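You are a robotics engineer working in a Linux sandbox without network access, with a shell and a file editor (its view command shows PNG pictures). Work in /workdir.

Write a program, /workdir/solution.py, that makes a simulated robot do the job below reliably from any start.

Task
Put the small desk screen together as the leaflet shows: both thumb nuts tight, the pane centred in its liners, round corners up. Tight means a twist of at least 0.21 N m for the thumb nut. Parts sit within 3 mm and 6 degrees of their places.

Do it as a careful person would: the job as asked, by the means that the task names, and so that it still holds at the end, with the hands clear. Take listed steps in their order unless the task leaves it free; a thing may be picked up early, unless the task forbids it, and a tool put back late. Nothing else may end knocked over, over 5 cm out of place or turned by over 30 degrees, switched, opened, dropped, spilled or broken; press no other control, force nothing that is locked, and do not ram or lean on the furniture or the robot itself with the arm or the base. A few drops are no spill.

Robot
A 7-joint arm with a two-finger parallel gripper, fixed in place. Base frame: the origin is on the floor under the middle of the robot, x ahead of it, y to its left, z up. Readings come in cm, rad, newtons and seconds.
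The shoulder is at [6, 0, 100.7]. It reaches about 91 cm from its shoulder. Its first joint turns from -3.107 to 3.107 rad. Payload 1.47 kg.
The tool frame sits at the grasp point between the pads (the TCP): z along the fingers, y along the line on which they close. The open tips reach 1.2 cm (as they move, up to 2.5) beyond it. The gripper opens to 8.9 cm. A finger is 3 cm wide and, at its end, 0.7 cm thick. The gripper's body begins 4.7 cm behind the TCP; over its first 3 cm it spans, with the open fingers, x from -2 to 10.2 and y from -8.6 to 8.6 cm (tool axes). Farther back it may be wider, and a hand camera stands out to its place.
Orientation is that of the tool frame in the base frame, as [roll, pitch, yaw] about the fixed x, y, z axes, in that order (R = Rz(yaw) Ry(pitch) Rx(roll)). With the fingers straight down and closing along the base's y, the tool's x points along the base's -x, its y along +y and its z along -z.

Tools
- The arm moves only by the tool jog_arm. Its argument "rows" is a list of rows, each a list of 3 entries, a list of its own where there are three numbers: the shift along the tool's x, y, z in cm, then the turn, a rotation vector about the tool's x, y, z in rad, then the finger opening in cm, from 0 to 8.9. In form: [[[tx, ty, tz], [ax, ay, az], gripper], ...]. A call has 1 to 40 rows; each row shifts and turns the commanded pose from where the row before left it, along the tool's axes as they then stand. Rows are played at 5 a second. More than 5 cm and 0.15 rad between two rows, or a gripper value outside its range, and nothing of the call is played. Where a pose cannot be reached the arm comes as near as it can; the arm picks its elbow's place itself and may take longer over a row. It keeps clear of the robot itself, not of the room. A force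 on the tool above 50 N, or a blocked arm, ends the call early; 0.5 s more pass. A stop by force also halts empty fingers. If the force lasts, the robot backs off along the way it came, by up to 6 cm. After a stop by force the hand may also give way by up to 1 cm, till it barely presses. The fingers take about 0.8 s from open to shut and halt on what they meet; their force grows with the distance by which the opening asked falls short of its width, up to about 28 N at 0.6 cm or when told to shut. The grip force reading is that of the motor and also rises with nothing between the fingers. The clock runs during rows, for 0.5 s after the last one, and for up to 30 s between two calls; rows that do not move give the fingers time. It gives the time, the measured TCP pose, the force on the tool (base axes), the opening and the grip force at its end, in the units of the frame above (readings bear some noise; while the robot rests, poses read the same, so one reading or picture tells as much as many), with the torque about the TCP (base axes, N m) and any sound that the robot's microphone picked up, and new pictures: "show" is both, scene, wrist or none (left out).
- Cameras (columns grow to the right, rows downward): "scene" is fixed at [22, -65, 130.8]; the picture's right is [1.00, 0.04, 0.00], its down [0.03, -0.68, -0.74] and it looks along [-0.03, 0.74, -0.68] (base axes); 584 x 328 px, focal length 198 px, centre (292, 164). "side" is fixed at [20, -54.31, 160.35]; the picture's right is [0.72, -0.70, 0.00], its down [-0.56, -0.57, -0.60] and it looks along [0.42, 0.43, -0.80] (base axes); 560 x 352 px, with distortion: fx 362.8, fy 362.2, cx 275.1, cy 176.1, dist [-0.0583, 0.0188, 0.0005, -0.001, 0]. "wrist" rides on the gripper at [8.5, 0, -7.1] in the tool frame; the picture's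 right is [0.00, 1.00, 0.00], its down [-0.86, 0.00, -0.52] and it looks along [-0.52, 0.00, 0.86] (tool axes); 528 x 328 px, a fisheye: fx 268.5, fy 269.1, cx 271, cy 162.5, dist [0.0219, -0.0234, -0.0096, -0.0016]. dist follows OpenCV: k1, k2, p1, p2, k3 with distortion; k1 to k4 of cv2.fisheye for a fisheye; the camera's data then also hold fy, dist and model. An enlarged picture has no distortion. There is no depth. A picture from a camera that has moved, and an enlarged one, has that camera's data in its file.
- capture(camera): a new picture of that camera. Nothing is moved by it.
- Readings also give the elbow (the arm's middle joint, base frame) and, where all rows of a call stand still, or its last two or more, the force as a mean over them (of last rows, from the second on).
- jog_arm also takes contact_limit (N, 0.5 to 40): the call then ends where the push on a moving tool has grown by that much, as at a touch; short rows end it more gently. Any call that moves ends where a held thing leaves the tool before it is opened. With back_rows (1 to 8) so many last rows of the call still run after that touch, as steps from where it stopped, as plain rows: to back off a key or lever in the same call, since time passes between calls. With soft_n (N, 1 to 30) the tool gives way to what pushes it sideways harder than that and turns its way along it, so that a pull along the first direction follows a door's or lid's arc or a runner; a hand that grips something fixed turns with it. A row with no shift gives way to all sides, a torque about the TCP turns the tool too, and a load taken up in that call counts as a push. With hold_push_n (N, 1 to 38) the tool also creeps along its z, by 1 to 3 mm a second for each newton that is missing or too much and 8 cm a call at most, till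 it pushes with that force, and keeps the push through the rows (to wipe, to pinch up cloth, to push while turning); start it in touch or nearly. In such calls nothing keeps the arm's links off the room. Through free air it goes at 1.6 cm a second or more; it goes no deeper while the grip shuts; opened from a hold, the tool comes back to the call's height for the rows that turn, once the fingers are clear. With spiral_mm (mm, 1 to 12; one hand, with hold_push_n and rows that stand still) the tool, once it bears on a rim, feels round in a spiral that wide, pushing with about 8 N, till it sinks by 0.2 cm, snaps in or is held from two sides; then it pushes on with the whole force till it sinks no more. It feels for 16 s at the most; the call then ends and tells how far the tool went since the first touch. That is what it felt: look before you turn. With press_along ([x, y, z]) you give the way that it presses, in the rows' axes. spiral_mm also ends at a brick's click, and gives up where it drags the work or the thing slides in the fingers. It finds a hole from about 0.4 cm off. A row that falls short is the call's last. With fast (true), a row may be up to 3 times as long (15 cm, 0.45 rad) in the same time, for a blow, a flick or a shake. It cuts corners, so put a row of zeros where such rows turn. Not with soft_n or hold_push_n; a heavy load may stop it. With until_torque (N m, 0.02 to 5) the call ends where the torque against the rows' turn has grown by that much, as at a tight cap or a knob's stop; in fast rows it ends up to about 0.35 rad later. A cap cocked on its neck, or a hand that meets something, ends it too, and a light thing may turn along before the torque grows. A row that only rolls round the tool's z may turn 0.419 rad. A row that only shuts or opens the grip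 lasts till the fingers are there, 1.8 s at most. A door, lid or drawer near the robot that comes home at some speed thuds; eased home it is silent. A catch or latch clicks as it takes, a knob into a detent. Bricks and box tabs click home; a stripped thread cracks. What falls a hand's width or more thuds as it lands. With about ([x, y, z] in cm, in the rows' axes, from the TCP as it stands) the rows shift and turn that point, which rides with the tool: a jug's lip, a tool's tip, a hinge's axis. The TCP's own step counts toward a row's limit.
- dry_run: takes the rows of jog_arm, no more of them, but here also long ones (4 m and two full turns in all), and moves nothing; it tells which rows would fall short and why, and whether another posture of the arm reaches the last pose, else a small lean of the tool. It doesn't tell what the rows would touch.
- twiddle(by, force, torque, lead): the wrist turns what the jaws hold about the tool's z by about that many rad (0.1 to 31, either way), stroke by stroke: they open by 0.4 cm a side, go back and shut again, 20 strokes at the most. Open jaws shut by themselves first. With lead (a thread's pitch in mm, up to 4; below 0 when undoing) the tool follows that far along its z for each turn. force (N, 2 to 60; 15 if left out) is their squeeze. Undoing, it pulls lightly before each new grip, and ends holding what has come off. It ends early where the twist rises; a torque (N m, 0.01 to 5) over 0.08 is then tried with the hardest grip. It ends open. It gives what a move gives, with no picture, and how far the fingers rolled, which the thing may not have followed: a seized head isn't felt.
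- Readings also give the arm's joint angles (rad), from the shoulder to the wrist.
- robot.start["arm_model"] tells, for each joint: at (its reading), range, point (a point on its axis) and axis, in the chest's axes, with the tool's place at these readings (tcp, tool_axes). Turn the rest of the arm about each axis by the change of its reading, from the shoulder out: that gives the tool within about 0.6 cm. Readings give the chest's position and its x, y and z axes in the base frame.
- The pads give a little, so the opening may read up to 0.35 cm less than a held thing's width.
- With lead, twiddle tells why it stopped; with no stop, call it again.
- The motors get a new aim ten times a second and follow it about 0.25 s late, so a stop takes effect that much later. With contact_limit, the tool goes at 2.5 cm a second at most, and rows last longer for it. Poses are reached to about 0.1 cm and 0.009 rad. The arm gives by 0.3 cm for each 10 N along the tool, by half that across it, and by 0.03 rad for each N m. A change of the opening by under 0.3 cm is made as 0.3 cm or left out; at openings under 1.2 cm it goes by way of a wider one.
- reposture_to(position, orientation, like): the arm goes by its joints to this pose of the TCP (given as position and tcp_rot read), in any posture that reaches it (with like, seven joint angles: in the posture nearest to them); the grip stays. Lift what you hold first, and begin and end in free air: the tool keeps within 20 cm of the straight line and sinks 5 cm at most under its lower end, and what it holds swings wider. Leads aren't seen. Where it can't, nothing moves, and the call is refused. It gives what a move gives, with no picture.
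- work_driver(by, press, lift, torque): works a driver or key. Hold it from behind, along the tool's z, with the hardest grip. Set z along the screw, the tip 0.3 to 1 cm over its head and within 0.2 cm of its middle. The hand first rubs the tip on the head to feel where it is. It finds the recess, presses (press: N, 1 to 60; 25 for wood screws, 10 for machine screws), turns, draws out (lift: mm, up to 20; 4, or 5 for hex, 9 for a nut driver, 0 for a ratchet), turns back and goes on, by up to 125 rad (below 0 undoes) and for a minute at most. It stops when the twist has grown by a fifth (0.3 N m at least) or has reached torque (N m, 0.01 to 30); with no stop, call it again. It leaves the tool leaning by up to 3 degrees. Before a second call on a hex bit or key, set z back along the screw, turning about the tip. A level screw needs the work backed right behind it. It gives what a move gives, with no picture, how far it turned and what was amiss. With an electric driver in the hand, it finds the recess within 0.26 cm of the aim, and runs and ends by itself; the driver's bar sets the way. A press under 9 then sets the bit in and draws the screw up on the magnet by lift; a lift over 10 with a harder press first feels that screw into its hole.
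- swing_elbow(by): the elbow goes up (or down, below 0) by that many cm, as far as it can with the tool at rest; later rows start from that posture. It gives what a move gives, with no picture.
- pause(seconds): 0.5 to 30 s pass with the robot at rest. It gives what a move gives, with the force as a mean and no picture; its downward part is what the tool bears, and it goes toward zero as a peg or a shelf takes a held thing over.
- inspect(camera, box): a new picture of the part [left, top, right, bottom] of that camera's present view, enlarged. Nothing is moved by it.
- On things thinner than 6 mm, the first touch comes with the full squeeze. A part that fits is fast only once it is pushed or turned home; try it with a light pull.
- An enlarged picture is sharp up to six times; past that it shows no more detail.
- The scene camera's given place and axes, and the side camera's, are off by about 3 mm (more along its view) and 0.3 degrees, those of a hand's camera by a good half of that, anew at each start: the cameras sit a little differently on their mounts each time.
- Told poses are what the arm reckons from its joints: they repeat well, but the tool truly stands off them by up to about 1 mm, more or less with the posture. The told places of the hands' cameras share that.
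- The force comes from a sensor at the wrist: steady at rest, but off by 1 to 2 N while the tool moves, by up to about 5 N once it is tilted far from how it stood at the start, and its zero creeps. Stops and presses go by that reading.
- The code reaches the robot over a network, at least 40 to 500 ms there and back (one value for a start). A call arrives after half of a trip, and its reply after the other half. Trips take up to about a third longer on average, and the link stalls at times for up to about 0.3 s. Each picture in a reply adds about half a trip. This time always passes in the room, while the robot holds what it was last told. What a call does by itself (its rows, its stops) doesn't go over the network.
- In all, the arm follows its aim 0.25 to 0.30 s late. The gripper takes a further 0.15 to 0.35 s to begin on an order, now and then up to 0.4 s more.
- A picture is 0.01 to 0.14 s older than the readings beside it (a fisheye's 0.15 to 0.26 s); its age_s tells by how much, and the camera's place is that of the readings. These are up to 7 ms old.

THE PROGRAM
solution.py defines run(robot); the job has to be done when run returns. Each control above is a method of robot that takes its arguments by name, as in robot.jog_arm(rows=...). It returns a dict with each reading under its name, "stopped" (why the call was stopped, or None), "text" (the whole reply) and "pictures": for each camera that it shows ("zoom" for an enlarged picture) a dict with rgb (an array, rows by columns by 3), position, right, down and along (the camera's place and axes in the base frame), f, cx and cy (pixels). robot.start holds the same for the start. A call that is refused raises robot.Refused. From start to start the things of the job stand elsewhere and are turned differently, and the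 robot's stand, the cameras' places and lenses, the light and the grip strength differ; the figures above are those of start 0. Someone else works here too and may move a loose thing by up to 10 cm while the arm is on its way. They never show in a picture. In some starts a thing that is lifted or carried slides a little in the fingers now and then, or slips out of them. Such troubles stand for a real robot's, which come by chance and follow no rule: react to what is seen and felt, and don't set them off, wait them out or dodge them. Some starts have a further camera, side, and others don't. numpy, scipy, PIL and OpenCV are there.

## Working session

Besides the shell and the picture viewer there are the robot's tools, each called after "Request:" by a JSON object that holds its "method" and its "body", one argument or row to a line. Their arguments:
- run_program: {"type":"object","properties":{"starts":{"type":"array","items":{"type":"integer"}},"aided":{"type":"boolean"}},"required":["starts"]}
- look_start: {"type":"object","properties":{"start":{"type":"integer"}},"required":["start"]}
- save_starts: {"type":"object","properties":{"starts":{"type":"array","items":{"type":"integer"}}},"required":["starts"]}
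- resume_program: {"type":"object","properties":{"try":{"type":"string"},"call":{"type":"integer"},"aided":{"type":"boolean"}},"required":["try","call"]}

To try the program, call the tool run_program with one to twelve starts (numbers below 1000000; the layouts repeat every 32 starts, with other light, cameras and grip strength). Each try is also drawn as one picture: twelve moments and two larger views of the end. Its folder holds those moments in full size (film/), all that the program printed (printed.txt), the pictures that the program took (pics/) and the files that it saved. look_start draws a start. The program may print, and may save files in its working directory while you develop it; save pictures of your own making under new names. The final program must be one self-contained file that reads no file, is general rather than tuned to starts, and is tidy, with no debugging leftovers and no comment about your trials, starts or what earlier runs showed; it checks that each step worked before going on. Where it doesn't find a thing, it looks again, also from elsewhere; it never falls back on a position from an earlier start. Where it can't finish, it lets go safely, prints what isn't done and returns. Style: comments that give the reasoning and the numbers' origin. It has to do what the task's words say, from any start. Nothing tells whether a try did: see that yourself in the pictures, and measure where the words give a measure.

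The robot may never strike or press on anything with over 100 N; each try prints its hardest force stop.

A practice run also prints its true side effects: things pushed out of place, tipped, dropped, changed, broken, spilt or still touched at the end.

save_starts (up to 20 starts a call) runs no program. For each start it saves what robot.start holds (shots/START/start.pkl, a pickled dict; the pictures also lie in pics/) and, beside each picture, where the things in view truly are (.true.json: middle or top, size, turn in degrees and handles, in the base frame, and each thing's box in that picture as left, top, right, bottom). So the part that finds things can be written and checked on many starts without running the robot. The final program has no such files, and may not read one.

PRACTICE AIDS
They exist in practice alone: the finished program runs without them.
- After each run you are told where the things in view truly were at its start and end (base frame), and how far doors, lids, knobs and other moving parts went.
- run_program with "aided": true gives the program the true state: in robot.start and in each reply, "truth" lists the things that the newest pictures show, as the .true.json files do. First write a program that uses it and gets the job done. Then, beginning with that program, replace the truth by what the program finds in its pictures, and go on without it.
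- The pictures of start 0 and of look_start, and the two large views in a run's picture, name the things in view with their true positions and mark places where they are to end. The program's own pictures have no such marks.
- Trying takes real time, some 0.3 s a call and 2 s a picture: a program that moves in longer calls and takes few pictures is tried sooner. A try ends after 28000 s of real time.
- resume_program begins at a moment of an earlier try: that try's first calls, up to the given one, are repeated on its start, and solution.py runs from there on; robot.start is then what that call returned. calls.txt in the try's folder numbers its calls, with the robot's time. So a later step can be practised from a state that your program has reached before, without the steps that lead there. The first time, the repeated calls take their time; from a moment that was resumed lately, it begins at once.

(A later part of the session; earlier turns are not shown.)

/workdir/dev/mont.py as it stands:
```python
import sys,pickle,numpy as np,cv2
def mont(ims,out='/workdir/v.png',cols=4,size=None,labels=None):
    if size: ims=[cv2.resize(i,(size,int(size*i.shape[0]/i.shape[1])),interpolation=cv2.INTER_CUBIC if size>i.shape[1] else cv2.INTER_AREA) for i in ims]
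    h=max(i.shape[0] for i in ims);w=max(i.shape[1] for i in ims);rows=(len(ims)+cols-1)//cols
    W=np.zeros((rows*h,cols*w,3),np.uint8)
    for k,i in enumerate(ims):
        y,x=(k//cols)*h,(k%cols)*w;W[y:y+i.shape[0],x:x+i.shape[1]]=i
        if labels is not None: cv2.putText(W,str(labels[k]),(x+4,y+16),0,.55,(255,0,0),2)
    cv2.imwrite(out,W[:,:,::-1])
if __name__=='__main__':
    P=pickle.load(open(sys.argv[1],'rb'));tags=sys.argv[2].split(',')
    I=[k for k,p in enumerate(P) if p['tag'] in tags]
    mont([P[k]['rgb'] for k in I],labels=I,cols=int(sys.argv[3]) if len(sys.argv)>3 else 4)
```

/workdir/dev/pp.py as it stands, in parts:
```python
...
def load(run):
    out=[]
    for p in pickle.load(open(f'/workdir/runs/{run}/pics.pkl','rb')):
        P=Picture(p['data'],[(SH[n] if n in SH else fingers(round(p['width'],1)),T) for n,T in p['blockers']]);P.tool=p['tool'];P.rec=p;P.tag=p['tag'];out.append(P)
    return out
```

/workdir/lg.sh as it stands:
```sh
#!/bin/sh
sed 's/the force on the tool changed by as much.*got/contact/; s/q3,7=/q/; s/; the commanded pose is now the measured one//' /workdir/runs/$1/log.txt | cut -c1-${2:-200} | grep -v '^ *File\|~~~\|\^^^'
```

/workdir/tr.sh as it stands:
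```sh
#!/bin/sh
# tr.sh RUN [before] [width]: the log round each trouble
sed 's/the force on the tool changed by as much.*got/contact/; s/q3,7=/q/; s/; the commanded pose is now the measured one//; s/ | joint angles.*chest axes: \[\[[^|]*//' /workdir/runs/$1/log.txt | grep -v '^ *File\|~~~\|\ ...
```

View /workdir/start0/pics/000_scene.png

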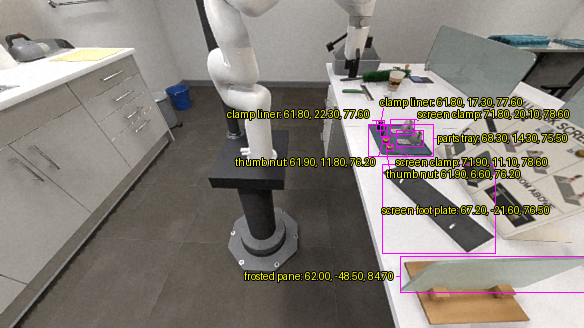

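```bash
cd /workdir && ls runs | tail -30 && ./lg.sh $(ls runs | grep 017 | grep 11 | head -1) 170 | grep -v twid | head -150
```

```text
008_start16
008_start20
008_start24
008_start26
008_start29
008_start3
008_start4
008_start6
008_start8
009_start2
010_start2
011_start2
012_start2
013_start2
014_start2
015_start2
016_start1
016_start3
016_start4
016_start5
016_start6
016_start7
017_start0
017_start10
017_start11
017_start12
017_start13
017_start14
017_start8
017_start9
FIT 0 foot plate foot plate [62.35, -12.44, 74.79] yaw -74.2 lean 0.1 share 0.94 n 571
FIT 1 foot plate foot plate [62.26, -12.59, 74.79] yaw -74.2 lean 0.1 share 0.98 n 583
FIT 2 tray tray [61.15, 19.99, 74.49] yaw 89.8 lean 0.1 share 0.95 n 202
FIT 3 tray tray [61.15, 19.6, 73.85] yaw 89.9 lean 0.1 share 0.97 n 175
FIT 4 pane pane [55.12, -21.17, 76.18] yaw 22.3 lean 0.3 share 0.44 n 199
FIT 5 pane pane [56.33, -42.02, 75.85] yaw 16.5 lean 0.2 share 0.76 n 245
FIT 6 pane pane [56.5, -42.1, 75.85] yaw 16.4 lean 0.3 share 1.00 n 252
FIT 7 clamp clamp [61.41, 25.22, 74.97] yaw -84.2 lean 0.1 share 0.92 n 696
FIT 7 clamp clamp [61.38, 16.8, 74.92] yaw -95.0 lean 0.0 share 0.88 n 593
FIT 8 thumb nut thumb nut [54.62, 12.1, 74.93] yaw -3.7 lean 0.0 share 0.94 n 186
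FIT 8 thumb nut thumb nut [54.62, 17.31, 74.91] yaw 0.0 lean 0.0 share 0.92 n 177
FIT 9 liner liner [54.64, 27.86, 74.88] yaw 102.2 lean 0.0 share 0.87 n 348
FIT 9 liner liner [54.62, 22.84, 74.85] yaw 69.9 lean 0.0 share 0.83 n 175
FIT 10 clamp clamp [61.34, 25.56, 75.01] yaw -84.1 lean 0.0 share 0.87 n 442
  #17 jog_ n=13 {'contact_limit': 6} t=51.4 p=[66.97, 26.13, 78.93] F=[-0.1, 0.0, -0.2] T=[0.0, -0.01, 0.0] w=4.49 g=0.0 q1.0,-2.4 
FIT 11 held clamp [61.3, 25.74, 74.99] yaw -83.9 lean 0.6 share 0.91 n 332
   in hand change [-0.06 -0.21  0.05] [0.18 0.54 0.21]
FIT 12 at_foot plate foot plate [62.2, -12.27, 74.84] yaw -74.2 lean 0.2 share 0.99 n 500
FIT 13 at_foot plate foot plate [62.2, -12.27, 74.84] yaw -74.2 lean 0.2 share 0.99 n 500
   vs expected [-0.32, 0.03, 0.05] yaw -0.0 lean 0.2
FIT 14 held clamp [57.44, -7.29, 78.86] yaw -74.0 lean 5.3 share 0.91 n 338
   in hand change [-0.24 -0.04  0.44] [-0.66  5.03 -0.03]
  #29 jog_ n=3 {'contact_limit': 8} t=73.7 p=[62.06, -2.15, 81.92] F=[-0.1, -0.1, -1.6] T=[0.04, -0.02, 0.0] w=3.31 g=28.0 q0.2,2.9 
  #34 jog_ n=23 {'contact_limit': 4} t=82.3 p=[62.05, -2.19, 79.6] F=[0.1, 0.1, -0.2] T=[-0.03, -0.06, 0.01] w=3.31 g=28.4 q0.2,3.0 ["stopped in row 17: contact"]
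TOUCH left 0.71 [0.2 0.2 1.4]
  #35 jog_ n=9 {'contact_limit': 6} t=83.8 p=[61.99, -2.17, 79.59] F=[-0.2, 0.1, 0.4] T=[0.0, -0.07, 0.01] w=3.31 g=28.0 q0.2,3.0 ["stopped in row 4: contact"]
TOUCH left 0.7 [-0.1  0.2  2. ]
  #36 jog_ n=10 {'hold_push_n': 8, 'spiral_mm': 3, 'press_along': [-0.09585261193281701, -0.0025807129232917753, 0.9953921924078285]} t=101.0 p=[61.81, -2.28, 79.36] F=[-
SPIRAL left [-0.24 -0.06  0.47] [-0.15  0.27 -1.19]
  #39 jog_ n=10 {'contact_limit': 6} t=104.4 p=[61.79, -2.23, 79.35] F=[0.1, -0.7, 0.6] T=[0.03, -0.03, 0.08] w=3.31 g=28.2 q0.2,2.9 ["stopped in row 5: contact"]
TOUCH left 0.46 [ 0.2 -0.6  2.2]
FIT 15 placed clamp [55.96, -3.55, 75.47] yaw -74.7 lean 0.3 share 0.91 n 478
   PLACED off [-0.09, -0.25, 0.05] yaw -0.5 lean 0.3
FIT 16 clamp clamp [61.39, 17.14, 74.99] yaw -95.3 lean 0.2 share 0.91 n 443
  #49 jog_ n=13 {'contact_limit': 6} t=126.5 p=[67.09, 16.66, 78.97] F=[-0.3, 0.0, -0.1] T=[0.02, -0.04, 0.01] w=4.56 g=0.0 q1.0,-2.3 
FIT 17 held clamp [61.4, 17.39, 75.0] yaw -95.3 lean 1.7 share 0.94 n 336
   in hand change [-0.13 -0.27  0.17] [-0.24  1.5  -0.05]
FIT 18 at_foot plate foot plate [62.11, -12.3, 74.72] yaw -74.0 lean 0.1 share 0.93 n 411
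FIT 19 at_foot plate foot plate [62.11, -12.3, 74.72] yaw -74.0 lean 0.1 share 0.93 n 411
   vs expected [-0.0, -0.1, -0.13] yaw 0.3 lean 0.1
FIT 20 held clamp [62.64, -26.16, 78.95] yaw -74.5 lean 1.0 share 0.93 n 335
   in hand change [ 0.04  0.01 -0.07] [-0.01 -1.02 -0.11]
  #61 jog_ n=3 {'contact_limit': 8} t=148.1 p=[67.22, -21.47, 82.26] F=[-0.3, -0.2, -1.7] T=[0.04, -0.06, 0.02] w=3.29 g=27.8 q0.1,2.6 
  #65 jog_ n=23 {'contact_limit': 4} t=156.5 p=[67.33, -21.52, 79.42] F=[-0.4, 0.1, 0.2] T=[0.0, -0.08, 0.01] w=3.29 g=28.1 q0.1,2.6 ["stopped in row 22: contact"]
TOUCH left 0.22 [-0.3  0.1  1.8]
FIT 21 placed clamp [61.71, -22.87, 75.39] yaw -73.6 lean 1.3 share 0.91 n 450
   PLACED off [0.06, 0.09, 0.07] yaw 0.3 lean 1.3
FIT 22 thumb nut thumb nut [54.44, 12.16, 75.07] yaw -3.7 lean 0.1 share 0.96 n 186
  #74 jog_ n=8 {'contact_limit': 6} t=171.7 p=[54.37, 12.13, 78.07] F=[-0.2, -0.1, -0.2] T=[0.02, -0.03, 0.01] w=3.96 g=0.0 q0.6,0.6 
FIT 23 held thumb nut [54.44, 12.06, 75.08] yaw -3.7 lean 0.1 share 0.94 n 143
   in hand change [ 0.01 -0.29  0.03] [ 0.15  0.18 -0.05]
FIT 24 at_clamp clamp [56.04, -3.56, 75.38] yaw -74.7 lean 0.2 share 0.73 n 416
FIT 25 at_clamp clamp [56.04, -3.56, 75.38] yaw -74.7 lean 0.2 share 0.73 n 416
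   vs expected [-0.07, -0.03, 0.06] yaw -0.7 lean 0.2
FIT 26 at_stud stud [56.12, -3.62, 75.42] yaw -74.7 lean 0.1 share 0.83 n 151
FIT 27 at_stud stud [56.12, -3.62, 75.42] yaw -74.7 lean 0.1 share 0.83 n 151
   vs expected [0.08, 0.06, 0.04] yaw -0.0 lean 0.1
FIT 28 held thumb nut [56.94, -6.53, 82.51] yaw -74.0 lean 0.3 share 0.94 n 143
   in hand change [-0.   -0.    0.01] [ 0.02 -0.16 -0.02]
  #85 jog_ n=10 {'contact_limit': 8} t=187.9 p=[56.22, -3.88, 81.42] F=[-0.3, -0.2, -0.9] T=[0.04, -0.05, 0.02] w=2.81 g=28.3 q0.3,2.9 
  #90 jog_ n=12 {'contact_limit': 4} t=195.0 p=[56.18, -3.81, 79.99] F=[-0.7, 0.1, 0.3] T=[0.06, -0.01, 0.0] w=2.81 g=28.5 q0.3,2.9 ["stopped in row 9: contact"]
TOUCH left 0.04 [-0.4  0.3  1.1]
FIT 29 placed thumb nut [55.85, -3.82, 76.26] yaw -74.7 lean 0.2 share 0.92 n 186
   PLACED off [0.21, -0.25, 0.08] yaw -0.0 lean 0.2
FIT 30 thumb nut thumb nut [54.65, 17.33, 75.05] yaw 0.0 lean 0.0 share 0.97 n 186
  #143 jog_ n=8 {'contact_limit': 6} t=514.9 p=[54.6, 17.31, 78.12] F=[-0.3, -0.1, -0.1] T=[0.03, -0.04, 0.03] w=4.04 g=0.0 q0.1,-0.6 
FIT 31 held thumb nut [54.77, 17.32, 75.07] yaw 0.0 lean 0.7 share 0.97 n 142
   in hand change [ 0.05 -0.25  0.05] [-0.63 -0.04 -0.05]
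FIT 32 at_clamp clamp [61.73, -22.87, 75.39] yaw -73.8 lean 0.2 share 0.83 n 419
FIT 33 at_clamp clamp [61.73, -22.87, 75.39] yaw -73.8 lean 0.2 share 0.83 n 419
   vs expected [0.06, 0.11, 0.07] yaw 0.2 lean 0.2
FIT 34 at_stud stud [61.67, -22.81, 75.44] yaw -73.8 lean 0.2 share 0.94 n 151
FIT 35 at_stud stud [61.67, -22.81, 75.44] yaw -73.8 lean 0.2 share 0.94 n 151
   vs expected [-0.08, -0.04, 0.05] yaw -0.0 lean 0.1
FIT 36 held thumb nut [62.55, -25.7, 82.51] yaw -73.8 lean 0.1 share 0.95 n 143
   in hand change [ 0.01  0.   -0.01] [ 0.01 -0.14 -0.01]
  #154 jog_ n=10 {'contact_limit': 8} t=533.3 p=[61.8, -23.04, 81.54] F=[-0.4, 0.0, -0.5] T=[0.01, -0.07, 0.03] w=2.81 g=27.9 q-0.5,2.2 
  #156 jog_ n=12 {'contact_limit': 4} t=536.8 p=[61.69, -23.05, 80.07] F=[-1.6, 0.2, 0.1] T=[0.07, -0.05, 0.02] w=2.81 g=28.0 q-0.5,2.2 ["stopped in row 10: contact"]
TOUCH left 0.03 [-1.3  0.2  0.9]
FIT 37 placed thumb nut [61.47, -22.92, 76.24] yaw -73.8 lean 0.4 share 0.92 n 186
   PLACED off [-0.03, -0.27, 0.05] yaw -0.0 lean 0.4
FIT 38 liner liner [54.5, 27.83, 74.99] yaw 101.8 lean 0.2 share 0.98 n 214
  #209 jog_ n=9 {'contact_limit': 6} t=820.7 p=[54.54, 27.82, 81.33] F=[-0.5, 0.0, -0.2] T=[0.01, -0.08, 0.03] w=3.36 g=0.0 q0.1,0.4 
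FIT 39 held liner [54.54, 27.81, 75.06] yaw 101.7 lean 1.5 share 0.94 n 152
   in hand change [ 0.04 -0.33  0.09] [-1.47 -0.12 -0.09]
FIT 40 at_clamp clamp [56.06, -3.54, 75.37] yaw -74.1 lean 0.1 share 0.85 n 1171
FIT 41 at_clamp clamp [56.06, -3.54, 75.37] yaw -74.1 lean 0.1 share 0.85 n 1171
   vs expected [-0.08, -0.0, 0.05] yaw -0.1 lean 0.2
FIT 42 held liner [62.66, -5.07, 83.23] yaw -74.1 lean 0.8 share 0.92 n 152
   in hand change [ 0.02  0.   -0.05] [0.07 0.7  0.04]
  #220 jog_ n=3 {'contact_limit': 8} t=836.2 p=[61.6, -2.27, 88.93] F=[-0.5, -0.2, -0.4] T=[0.04, -0.07, 0.03] w=2.11 g=27.6 q-0.4,2.7 
  #222 jog_ n=32 {'contact_limit': 4} t=839.3 p=[61.61, -2.3, 87.99] F=[-0.8, -0.1, -0.2] T=[0.0, -0.07, 0.02] w=2.11 g=28.0 q-0.4,2.7 ["stopped in row 6: contact"]
TOUCH left 3.59 [-0.3  0.   0. ]
  #223 jog_ n=28 {'contact_limit': 4} t=840.5 p=[61.61, -2.3, 88.0] F=[-0.7, -0.2, 0.0] T=[0.01, -0.06, 0.03] w=2.11 g=27.6 q-0.4,2.7 ["stopped in row 3: contact"]
TOUCH left 3.6 [-0.2 -0.1  0.2]
  #224 jog_ n=10 {'hold_push_n': 12, 'spiral_mm': 3, 'press_along': [0.002999995500002025, -0.020591105549201537, 0.9997834797591234]} t=844.4 p=[61.5, -2.28, 84.73] F=[-
SPIRAL left [-0.13 -0.02  0.33] [-0.4  -0.01 -0.33]
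  #226 jog_ n=9 {'contact_limit': 6} t=847.3 p=[61.54, -2.25, 84.73] F=[-0.6, -0.2, 0.3] T=[0.04, -0.08, 0.01] w=2.11 g=27.5 q-0.4,2.7 ["stopped in row 6: contact"]
TOUCH left 0.33 [-0.1 -0.1  0.5]
FIT 43 placed liner [61.56, -1.94, 78.25] yaw -74.3 lean 0.3 share 0.99 n 137
   PLACED off [-0.03, -0.07, 0.09] yaw -0.1 lean 0.2
FIT 44 liner liner [54.38, 22.89, 74.98] yaw 69.8 lean 0.2 share 0.99 n 212
  #234 jog_ n=8 {'contact_limit': 6} t=859.8 p=[54.44, 22.94, 81.26] F=[-0.4, -0.3, -0.1] T=[0.05, -0.08, 0.03] w=3.48 g=0.1 q0.1,0.8 
FIT 45 held liner [54.43, 22.86, 75.02] yaw 69.6 lean 0.8 share 0.98 n 152
   in hand change [ 0.01 -0.24  0.07] [-0.76 -0.43 -0.1 ]
FIT 46 at_clamp clamp [61.78, -22.88, 75.36] yaw -73.6 lean 0.1 share 0.75 n 1160
FIT 47 at_clamp clamp [61.78, -22.88, 75.36] yaw -73.6 lean 0.1 share 0.75 n 1160
   vs expected [0.08, 0.15, 0.04] yaw 0.3 lean 0.1
FIT 48 held liner [68.11, -24.36, 83.21] yaw -73.9 lean 0.4 share 0.89 n 153
   in hand change [ 0.01  0.   -0.03] [0.05 0.57 0.11]
  #245 jog_ n=3 {'contact_limit': 8} t=874.2 p=[67.35, -21.55, 88.82] F=[-0.5, -0.3, 0.0] T=[0.06, -0.08, 0.02] w=2.11 g=28.3 q-0.4,2.3 
  #250 jog_ n=32 {'contact_limit': 4} t=881.0 p=[67.33, -21.57, 87.86] F=[-1.1, -0.1, -0.5] T=[0.02, -0.06, 0.02] w=2.11 g=28.0 q-0.4,2.3 ["stopped in row 8: contact"]
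TOUCH left 3.48 [-0.4  0.3 -0.2]
  #251 jog_ n=27 {'contact_limit': 4} t=882.3 p=[67.31, -21.52, 87.85] F=[-1.1, 0.1, -0.2] T=[0.04, -0.07, 0.02] w=2.11 g=27.8 q-0.4,2.3 ["stopped in row 3: contact"]
TOUCH left 3.47 [-0.4  0.5  0.1]
  #252 jog_ n=10 {'hold_push_n': 12, 'spiral_mm': 3, 'press_along': [0.0029999955000020247, -0.008592509185852158, 0.9999585835487842]} t=898.8 p=[67.17, -21.46, 84.68] F
SPIRAL left [-0.21  0.08  0.3 ] [-1.18  0.68 -1.73]
  #254 jog_ n=8 {'contact_limit': 6} t=901.6 p=[67.16, -21.59, 84.7] F=[-0.9, 0.0, 0.6] T=[0.01, -0.09, 0.01] w=2.11 g=27.8 q-0.4,2.3 ["stopped in row 6: contact"]
TOUCH left 0.32 [-0.2  0.4  0.9]
FIT 49 placed liner [67.11, -21.31, 78.19] yaw -74.2 lean 0.3 share 0.98 n 121
   PLACED off [0.0, -0.24, 0.03] yaw -0.6 lean 0.3
FIT 50 pane pane [56.49, -42.06, 75.84] yaw 16.4 lean 0.2 share 1.00 n 252
FIT 51 pane_near pane [56.43, -41.96, 75.88] yaw 16.5 lean 0.2 share 0.93 n 163
   vs expected [-0.02, 0.11, 0.04] yaw 0.0 lean 0.3 tilt 0.0
  #264 jog_ n=13 {'contact_limit': 6} t=923.7 p=[56.48, -41.97, 90.39] F=[-0.6, -0.1, -0.2] T=[0.04, -0.1, 0.03] w=3.48 g=0.1 q-0.1,-1.0 
FIT 52 held pane [56.47, -42.09, 75.88] yaw 16.5 lean 0.2 share 0.87 n 53
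   in hand change [ 0.09 -0.3   0.04] [ 0.06 -0.03  0.03]
  #267 jog_ n=11 {'contact_limit': 15} t=928.5 p=[56.5, -41.98, 95.36] F=[-0.6, -0.2, -3.7] T=[0.05, -0.11, 0.02] w=0.6 g=27.4 q-0.1,-1.0 
FIT 53 at_assembly assembly [62.16, -12.54, 74.91] yaw -74.1 lean 0.2 share 0.89 n 1446
FIT 54 at_assembly assembly [62.16, -12.54, 74.91] yaw -74.1 lean 0.2 share 0.89 n 1446
   vs expected [0.24, -0.02, 0.2] yaw -0.1 lean 0.1
FIT 55 held pane [60.02, -12.93, 85.0] yaw 106.2 lean 0.2 share 0.88 n 51
   in hand change [0.06 0.   0.03] [0.04 0.03 0.05]
  #276 jog_ n=4 {'contact_limit': 8} t=941.9 p=[64.17, -11.75, 98.11] F=[-0.6, -0.2, -3.7] T=[0.06, -0.1, 0.02] w=0.6 g=27.2 q0.2,-2.0 
  #280 jog_ n=36 {'contact_limit': 4} t=952.8 p=[64.24, -11.75, 93.2] F=[-0.4, 0.0, -2.3] T=[0.01, -0.15, 0.04] w=0.6 g=27.3 q0.2,-2.0 ["stopped in row 35: contact"]
TOUCH left 0.08 [0.3 0.2 1.6]
  #281 jog_ n=7 {'contact_limit': 7} t=954.5 p=[64.29, -11.74, 93.2] F=[-0.7, -0.1, -1.9] T=[0.02, -0.14, 0.03] w=0.6 g=27.9 q0.2,-2.0 ["stopped in row 5: contact"]
FIT 56 pane_in pane [64.44, -11.66, 78.67] yaw 105.8 lean 0.0 share 0.97 n 203
FIT 57 at_foot plate foot plate [62.16, -12.37, 74.84] yaw -74.2 lean 0.2 share 0.88 n 1278
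   vs expected [-0.15, 0.05, -0.08] yaw -0.2 lean 0.0
   PANE off [0.06, 0.03, 0.08] yaw 0.0 lean 0.2 [-0.11 -0.16  0.01]
```

```bash
cd /workdir && ./tr.sh 017_start14 6 420 4; echo ======; ./tr.sh 017_start0 8 250 1; echo; cat runs/017_start14/printed.txt | tail -20; ls runs/017_start14 | head -80 | tr '\n' ' '
```

```text
FIT 9 liner liner [56.2, 38.34, 75.07] yaw 103.7 lean 0.0 share 0.81 n 385
FIT 10 clamp clamp [63.32, 27.29, 75.28] yaw -94.2 lean 0.1 share 0.87 n 439
  #17 jog_ n=14 {'contact_limit': 6} t=50.8 p=[69.05, 26.84, 79.24] F=[0.1, 0.1, -0.2] T=[-0.02, 0.01, 0.0] w=4.47 g=0.0 q0.4,-2.5 
FIT 11 held clamp [63.35, 27.26, 75.23] yaw -94.2 lean 2.0 share 0.81 n 361
   in hand change [-0.08  0.03  0.14] [0.01 1.91 0.  ]
  #20 jog_ n=5  t=54.1 p=[69.04, 26.92, 88.84] F=[-0.1, 0.0, 0.1] T=[-0.01, 0.0, 0.0] w=0.0 g=20.2 q0.4,-2.5 ['stopped in row 5: the held thing left the tool']
Trouble: a move was stopped: stopped in row 5: the held thing left the tool
t: 54.1 | position: [69.04, 26.92, 88.84] | tcp_rot: [3.136, 0.002, 3.072] | wrist_force: [-0.1, 0.0, 0.1] | wrist_torque: [-0.01, 0.0, 0.0] | width: 0.0 | grip_force: 20.2| stopped in row 5: the held thing left the tool
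--
FIT 20 liner liner [56.19, 33.36, 74.82] yaw 71.2 lean 0.1 share 0.82 n 174
FIT 21 clamp clamp [60.68, 32.27, 75.29] yaw -86.0 lean 0.2 share 0.88 n 426
  #40 jog_ n=13 {'contact_limit': 6} t=109.3 p=[66.09, 32.65, 79.23] F=[0.1, -0.2, 0.0] T=[0.03, 0.01, 0.0] w=4.47 g=0.1 q0.4,-2.5 
FIT 22 held clamp [60.68, 32.25, 75.31] yaw -86.1 lean 0.1 share 0.91 n 331
   in hand change [ 0.   -0.    0.02] [-0.09 -0.13 -0.01]
  #43 jog_ n=5  t=113.0 p=[66.11, 32.7, 88.59] F=[0.0, -0.1, -0.2] T=[0.02, 0.0, 0.0] w=0.0 g=19.9 q0.5,-2.5 ['stopped in row 5: the held thing left the tool']
Trouble: a move was stopped: stopped in row 5: the held thing left the tool
t: 113.0 | position: [66.11, 32.7, 88.59] | tcp_rot: [3.138, 0.106, -3.075] | wrist_force: [0.0, -0.1, -0.2] | wrist_torque: [0.02, 0.0, 0.0] | width: 0.0 | grip_force: 19.9| stopped in row 5: the held thing left the tool
--
   PLACED off [0.06, 0.11, 0.15] yaw 0.4 lean 1.0
FIT 40 thumb nut thumb nut [56.48, 22.62, 75.32] yaw 1.1 lean 0.0 share 0.94 n 186
  #110 jog_ n=8 {'contact_limit': 6} t=250.0 p=[56.52, 22.66, 78.37] F=[-0.1, 0.2, 0.1] T=[-0.02, -0.01, 0.0] w=3.95 g=0.1 q0.0,0.4 
FIT 41 held thumb nut [56.53, 22.77, 75.32] yaw 1.1 lean 0.4 share 0.98 n 133
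   in hand change [ 0.18  0.05 -0.  ] [-0.13 -0.19 -0.03]
  #114 jog_ n=26  t=258.3 p=[53.9, 9.86, 87.61] F=[-0.2, 0.0, -0.1] T=[0.0, -0.03, 0.0] w=0.0 g=22.8 q-0.3,2.6 ['stopped in row 22: the held thing left the tool']
Trouble: a move was stopped: stopped in row 22: the held thing left the tool
t: 258.3 | position: [53.9, 9.86, 87.61] | tcp_rot: [3.14, 0.003, -2.437] | wrist_force: [-0.2, 0.0, -0.1] | wrist_torque: [0.0, -0.03, 0.0] | width: 0.0 | grip_force: 22.8| stopped in row 22: the held thing left the tool
--
TOUCH left -0.01 [-0.3  0.4  0.3]
FIT 53 placed thumb nut [54.69, 5.3, 76.56] yaw -69.8 lean 0.2 share 0.90 n 186
   PLACED off [-0.13, -0.08, 0.05] yaw 0.0 lean 0.3
FIT 54 thumb nut thumb nut [55.73, 33.73, 75.03] yaw 0.0 lean 0.0 share 0.59 n 178
FIT 55 liner liner [56.16, 38.4, 74.99] yaw 103.7 lean 0.1 share 0.86 n 384
FIT 55 liner liner [56.22, 33.36, 74.92] yaw 71.1 lean 0.1 share 0.85 n 175
Trouble: no thumb nut was found
t: 597.0 | position: [59.58, 28.46, 94.83] | tcp_rot: [-3.142, -0.546, 0.485] | wrist_force: [0.2, -0.7, -0.2] | wrist_torque: [0.08, 0.02, 0.05] | width: 8.88 | grip_force: 0.1
======
  #41 jog_ n=14 {'contact_limit': 6} t=104.5 p=[73.7, 20.09, 79.39] F=[0.1, -0.1, 0.2] T=[0.01, 0.01, 0.01] w=4.55 g=0.1 q0.1,-2.9 
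FIT 17 held clamp [68.41, 19.39, 75.37] yaw -83.4 lean 0.4 share 0.93 n 317
   in hand change [0.   0.09 0.01] [-0.25  0.21 -0.09]
FIT 18 at_foot plate foot plate [67.08, -21.88, 75.04] yaw -64.9 lean 0.1 share 0.85 n 372
FIT 19 at_foot plate foot plate [67.08, -21.88, 75.04] yaw -64.9 lean 0.1 share 0.85 n 372
   vs expected [0.12, 0.04, -0.16] yaw -0.1 lean 0.2
FIT 20 held clamp [68.52, -32.6, 78.84] yaw -64.8 lean 4.3 share 0.90 n 323
   in hand change [-0.21 -0.   -0.19] [0.11 4.31 0.24]
Trouble: a pose is out of reach
t: 123.9 | position: [73.17, -30.34, 83.46] | tcp_rot: [3.14, 0.138, -2.702] | wrist_force: [0.3, -0.5, -1.7] | wrist_torque: [0.08, 0.04, 0.02] | width: 3.29 | grip_force: 27.6

calls.txt film film.png log.txt o000_foot plate.jpg o001_foot plate.jpg o002_tray.jpg o003_tray.jpg o004_pane.jpg o005_pane.jpg o006_pane.jpg o007_clamp.jpg o008_thumb nut.jpg o009_liner.jpg o010_clamp.jpg o011_held.jpg o012_after.jpg o013_foot plate.jpg o014_clamp.jpg o015_thumb nut.jpg o016_liner.jpg o017_clamp.jpg o018_clamp.jpg o019_thumb nut.jpg o020_liner.jpg o021_clamp.jpg o022_held.jpg o023_after.jpg o024_foot plate.jpg o025_clamp.jpg o026_thumb nut.jpg o027_liner.jpg o028_clamp.jpg o029_held.jpg o030_at_foot plate.jpg o031_at_foot plate.jpg o032_held.jpg o033_placed.jpg o034_clamp.jpg o035_held.jpg o036_at_foot plate.jpg o037_at_foot plate.jpg o038_held.jpg o039_placed.jpg o040_thumb nut.jpg o041_held.jpg o042_after.jpg o043_foot plate.jpg o044_thumb nut.jpg o045_liner.jpg o046_thumb nut.jpg o047_held.jpg o048_at_clamp.jpg o049_at_clamp.jpg o050_at_stud.jpg o051_at_stud.jpg o052_held.jpg o053_placed.jpg o054_thumb nut.jpg o055_liner.jpg o056_after.jpg o057_foot plate.jpg o058_thumb nut.jpg o059_liner.jpg o060_after.jpg o061_foot plate.jpg o062_thumb nut.jpg o063_liner.jpg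 o064_after.jpg o065_foot plate.jpg pics pics.pkl printed.txt solution.py 
```

```bash
cd /workdir && for s in 016_start1 016_start3 016_start4 016_start7 017_start8 017_start9 017_start10 017_start13; do echo "== $s"; grep -h 'Trouble' runs/$s/log.txt | head -5 | cut -c1-200; done; cat dev/pp.py dev/sheet.py; ls shots | tr '\n' ' '
```

```text
== 016_start1
Trouble: the clamp is not where it was
Trouble: the arm fell short of a pose
Trouble: the arm fell short of a pose
Trouble: the arm fell short of a pose
    raise Trouble("gave up")
== 016_start3
Trouble: the clamp does not lie flat between its ribs
Trouble: no clamp was found
Trouble: no clamp was found
    raise Trouble("gave up")
<run_path>.Trouble: gave up
== 016_start4
Trouble: the arm fell short of a pose
    raise Trouble("the arm fell short of a pose")
<run_path>.Trouble: the arm fell short of a pose
    raise Trouble("the arm fell short of a pose")
<run_path>.Trouble: the arm fell short of a pose
== 016_start7
Trouble: no clamp was found
Trouble: no clamp was found
Trouble: no clamp was found
    raise Trouble("gave up")
<run_path>.Trouble: gave up
== 017_start8
Trouble: the clamp does not lie flat between its ribs
Trouble: a move was stopped: stopped in row 4: the force on the tool passed its limit at 50 N (the readings are from after the stop); the commanded pose is now the measured one
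    raise Trouble("a move was stopped: %s" % self.reply["stopped"])
<run_path>.Trouble: a move was stopped: stopped in row 4: the force on the tool passed its limit at 50 N (the readings are from after the stop); the commanded pose is now the measured one
    raise Trouble("the arm fell short of a pose")
== 017_start9
Trouble: the clamp is not where it was
Trouble: the clamp is not where it was
Trouble: the clamp is not where it was
    raise Trouble("gave up")
<run_path>.Trouble: gave up
== 017_start10
Trouble: the clamp does not lie flat between its ribs
Trouble: no clamp was found
Trouble: no clamp was found
    raise Trouble("gave up")
<run_path>.Trouble: gave up
== 017_start13
Trouble: the clamp does not lie flat between its ribs
Trouble: the clamp does not lie flat between its ribs
Trouble: no clamp was found
    raise Trouble("gave up")
<run_path>.Trouble: gave up
import pickle,sys
sys.path.insert(0,'/workdir')
from lib import *
SH={s.name:s for s in globals().values() if isinstance(s,Shape)}
np.set_printoptions(precision=2,suppress=True,linewidth=200)
def ps(T): return f"{T[:3,3].round(2).tolist()} yaw {np.degrees(heading(T)):.1f} lean {np.degrees(lean(T)):.1f}"
def load(run):
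    out=[]
    for p in pickle.load(open(f'/workdir/runs/{run}/pics.pkl','rb')):
        P=Picture(p['data'],[(SH[n] if n in SH else fingers(round(p['width'],1)),T) for n,T in p['blockers']]);P.tool=p['tool'];P.rec=p;P.tag=p['tag'];out.append(P)
    return out
import sys,glob,cv2
from mont import mont
run=sys.argv[1];I=[]
for a in sys.argv[2].split(','):
    I+=list(range(int(a.split('-')[0]),int(a.split('-')[-1])+1))
f=[g for i in I for g in glob.glob(f'/workdir/runs/{run}/o{i:03d}_*.jpg')]
mont([cv2.imread(x)[:,:,::-1] for x in f],cols=int(sys.argv[3]) if len(sys.argv)>3 else 4,size=int(sys.argv[4]) if len(sys.argv)>4 else 380)
0 1 10 11 12 13 14 15 16 17 18 19 2 20 21 22 23 24 25 26 27 28 29 3 30 31 4 5 6 7 8 9 
```

```bash
cd /workdir && python3 - <<'E'
import json,glob,numpy as np,pickle
for s in range(32):
    T={}
    for f in glob.glob(f'shots/{s}/**/*.true.json',recursive=True):
        d=json.load(open(f))
        d=d if isinstance(d,list) else d.get('things',d)
        for t in d: T.setdefault(t['name'],t)
    if s==0: print(list(T))
    g=lambda k:[v for n,v in T.items() if k in n]
    p=g('foot plate')[0];tr=g('tray')[0];pa=g('pane')[0];l=g('leaflet')
    st=pickle.load(open(f'shots/{s}/start.pkl','rb'))
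    print(s,'plate',p['centre'],p['yaw'],'tray dx %.1f dy %.1f'%(tr['centre'][0]-p['centre'][0],tr['centre'][1]-p['centre'][1]),'pane',pa['centre'][2],pa['yaw'],'leaf',[(np.array(x['centre'])-p['centre']).round(1).tolist()+[x['yaw']] for x in l][:1],st['chest position'])
E
```

```text
['screen foot plate', 'screen clamp', 'clamp liner', 'frosted pane', 'thumb nut', 'parts tray']
0 plate [67.2, -21.6, 76.5] -65.0 tray dx 1.1 dy 35.9 pane 84.7 4.0 leaf [] [0.02, 0.01, 100.71]Traceback (most recent call last):
  File "<stdin>", line 10, in <module>
IndexError: list index out of range
```

```bash
cd /workdir && python3 - <<'E'
import json,glob,numpy as np,pickle
for s in range(32):
    T={}
    for f in glob.glob(f'shots/{s}/**/*.true.json',recursive=True):
        d=json.load(open(f))
        d=d if isinstance(d,list) else d.get('things',d)
        for t in d: T.setdefault(t['name'],t)
    g=lambda k:([v for n,v in T.items() if k in n]+[dict(centre=[np.nan]*3,yaw=np.nan)])[0]
    p=g('foot plate');tr=g('tray');pa=g('pane')
    st=pickle.load(open(f'shots/{s}/start.pkl','rb'))
    print(s,'plate',p['centre'],p['yaw'],'tray dx %.1f dy %.1f'%(tr['centre'][0]-p['centre'][0],tr['centre'][1]-p['centre'][1]),tr['yaw'],'pane',pa['centre'],pa['yaw'],st['chest position'],list(st['pictures']))
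E
```

```text
0 plate [67.2, -21.6, 76.5] -65.0 tray dx 1.1 dy 35.9 -90.0 pane [62.0, -48.5, 84.7] 4.0 [0.02, 0.01, 100.71] ['scene', 'wrist', 'side']
1 plate [69.5, -16.5, 76.5] 77.0 tray dx nan dy nan nan pane [62.5, -47.2, 84.7] 0.0 [-0.0, 0.01, 100.7] ['scene', 'wrist', 'side']
2 plate [58.7, -11.1, 76.5] -81.0 tray dx 4.0 dy 36.8 -89.0 pane [61.2, -40.3, 84.7] -1.0 [-0.01, 0.0, 100.71] ['scene', 'wrist', 'side']
3 plate [66.2, -14.0, 76.5] 115.0 tray dx nan dy nan nan pane [68.7, -48.4, 84.7] -22.0 [-0.0, -0.01, 100.7] ['scene', 'wrist', 'side']
4 plate [63.1, -9.7, 76.5] -117.0 tray dx nan dy nan nan pane [69.1, -43.9, 84.7] 8.0 [-0.01, 0.01, 100.7] ['scene', 'wrist', 'side']
5 plate [64.7, -10.4, 76.5] -89.0 tray dx -5.7 dy 35.8 -78.0 pane [60.5, -39.7, 84.7] 16.0 [0.0, 0.0, 100.7] ['scene', 'wrist', 'side']
6 plate [58.5, -17.7, 76.5] -86.0 tray dx nan dy nan nan pane [49.9, -45.9, 84.7] -1.0 [0.01, 0.01, 100.7] ['scene', 'wrist', 'side']
7 plate [59.2, -8.9, 76.5] 90.0 tray dx 0.8 dy 34.8 -91.0 pane [57.6, -36.6, 84.7] 5.0 [-0.01, 0.01, 100.7] ['scene', 'wrist', 'side']
8 plate [58.2, -23.0, 76.5] -135.0 tray dx nan dy nan nan pane [61.2, -50.4, 84.7] -6.0 [0.01, -0.0, 100.69] ['scene', 'wrist', 'side']
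9 plate [69.4, -16.2, 76.5] -105.0 tray dx -3.8 dy 35.7 -90.0 pane [61.6, -47.1, 84.7] -16.0 [0.01, 0.01, 100.71] ['scene', 'wrist', 'side']
10 plate [59.7, -8.6, 76.5] -128.0 tray dx nan dy nan nan pane [58.7, -42.1, 84.7] -8.0 [-0.01, 0.01, 100.71] ['scene', 'wrist', 'side']
11 plate [62.2, -12.5, 76.5] -74.0 tray dx nan dy nan nan pane [56.4, -41.9, 84.7] 17.0 [-0.01, 0.01, 100.7] ['scene', 'wrist', 'side']
12 plate [69.4, -14.9, 76.5] -98.0 tray dx -1.3 dy 35.4 -89.0 pane [58.6, -45.8, 84.7] -2.0 [0.01, -0.02, 100.69] ['scene', 'wrist', 'side']
13 plate [59.5, -7.1, 76.5] 123.0 tray dx 0.2 dy 33.0 -92.0 pane [59.2, -38.8, 84.7] 13.0 [-0.0, -0.02, 100.71] ['scene', 'wrist', 'side']
14 plate [61.2, -3.0, 76.5] -70.0 tray dx 1.6 dy 33.3 -89.0 pane [56.1, -36.9, 84.7] -6.0 [0.01, -0.01, 100.7] ['scene', 'wrist', 'side']
15 plate [65.4, -6.5, 76.5] 69.0 tray dx nan dy nan nan pane [58.4, -33.9, 84.7] -2.0 [0.0, 0.01, 100.71] ['scene', 'wrist', 'side']
16 plate [71.4, -10.7, 76.5] 82.0 tray dx nan dy nan nan pane [67.7, -40.7, 84.7] 28.0 [-0.0, 0.0, 100.7] ['scene', 'wrist', 'side']
17 plate [66.2, -2.8, 76.5] -88.0 tray dx nan dy nan nan pane [64.4, -33.3, 84.7] 16.0 [-0.01, -0.01, 100.72] ['scene', 'wrist', 'side']
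18 plate [61.6, 1.3, 76.5] -92.0 tray dx nan dy nan nan pane [61.0, -30.8, 84.7] 19.0 [-0.0, -0.0, 100.71] ['scene', 'wrist', 'side']
19 plate [63.9, -12.2, 76.5] -129.0 tray dx 1.2 dy 37.5 -77.0 pane [65.6, -43.0, 84.7] 16.0 [-0.01, -0.0, 100.69] ['scene', 'wrist', 'side']
20 plate [70.4, -20.0, 76.5] 79.0 tray dx -0.5 dy 37.0 -89.0 pane [72.0, -50.5, 84.7] -19.0 [-0.02, -0.01, 100.71] ['scene', 'wrist', 'side']
21 plate [65.5, -4.1, 76.5] -86.0 tray dx nan dy nan nan pane [67.2, -33.8, 84.7] 11.0 [-0.01, -0.0, 100.71] ['scene', 'wrist', 'side']
22 plate [63.7, -9.7, 76.5] 125.0 tray dx 3.7 dy 34.3 -89.0 pane [63.2, -38.8, 84.7] 18.0 [-0.0, -0.0, 100.71] ['scene', 'wrist', 'side']
23 plate [69.8, -4.8, 76.5] -101.0 tray dx nan dy nan nan pane [65.9, -37.9, 84.7] 19.0 [-0.01, -0.01, 100.7] ['scene', 'wrist', 'side']
24 plate [53.6, -3.8, 76.5] -96.0 tray dx nan dy nan nan pane [55.8, -35.9, 84.7] 9.0 [0.01, 0.01, 100.71] ['scene', 'wrist', 'side']
25 plate [63.9, -2.9, 76.5] 115.0 tray dx 1.8 dy 34.3 -83.0 pane [63.9, -29.0, 84.7] 0.0 [-0.0, -0.01, 100.71] ['scene', 'wrist', 'side']
26 plate [54.7, -21.2, 76.5] 78.0 tray dx nan dy nan nan pane [51.8, -53.3, 84.7] 10.0 [-0.0, -0.0, 100.72] ['scene', 'wrist', 'side']
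27 plate [65.0, -6.0, 76.5] -89.0 tray dx nan dy nan nan pane [60.2, -39.4, 84.7] -18.0 [-0.01, 0.01, 100.68] ['scene', 'wrist', 'side']
28 plate [71.3, -11.8, 76.5] 92.0 tray dx nan dy nan nan pane [59.5, -39.1, 84.7] 3.0 [-0.0, -0.0, 100.7] ['scene', 'wrist', 'side']
29 plate [58.6, -1.4, 76.5] -119.0 tray dx 2.1 dy 33.6 -76.0 pane [60.2, -33.4, 84.7] -14.0 [0.0, -0.0, 100.69] ['scene', 'wrist', 'side']
30 plate [58.7, -4.1, 76.5] -52.0 tray dx 1.9 dy 34.0 -89.0 pane [58.1, -37.2, 84.7] -19.0 [-0.01, -0.01, 100.69] ['scene', 'wrist', 'side']
31 plate [62.2, -8.2, 76.5] -76.0 tray dx -1.1 dy 33.1 -91.0 pane [57.4, -41.3, 84.7] -4.0 [-0.0, -0.01, 100.71] ['scene', 'wrist', 'side']
```

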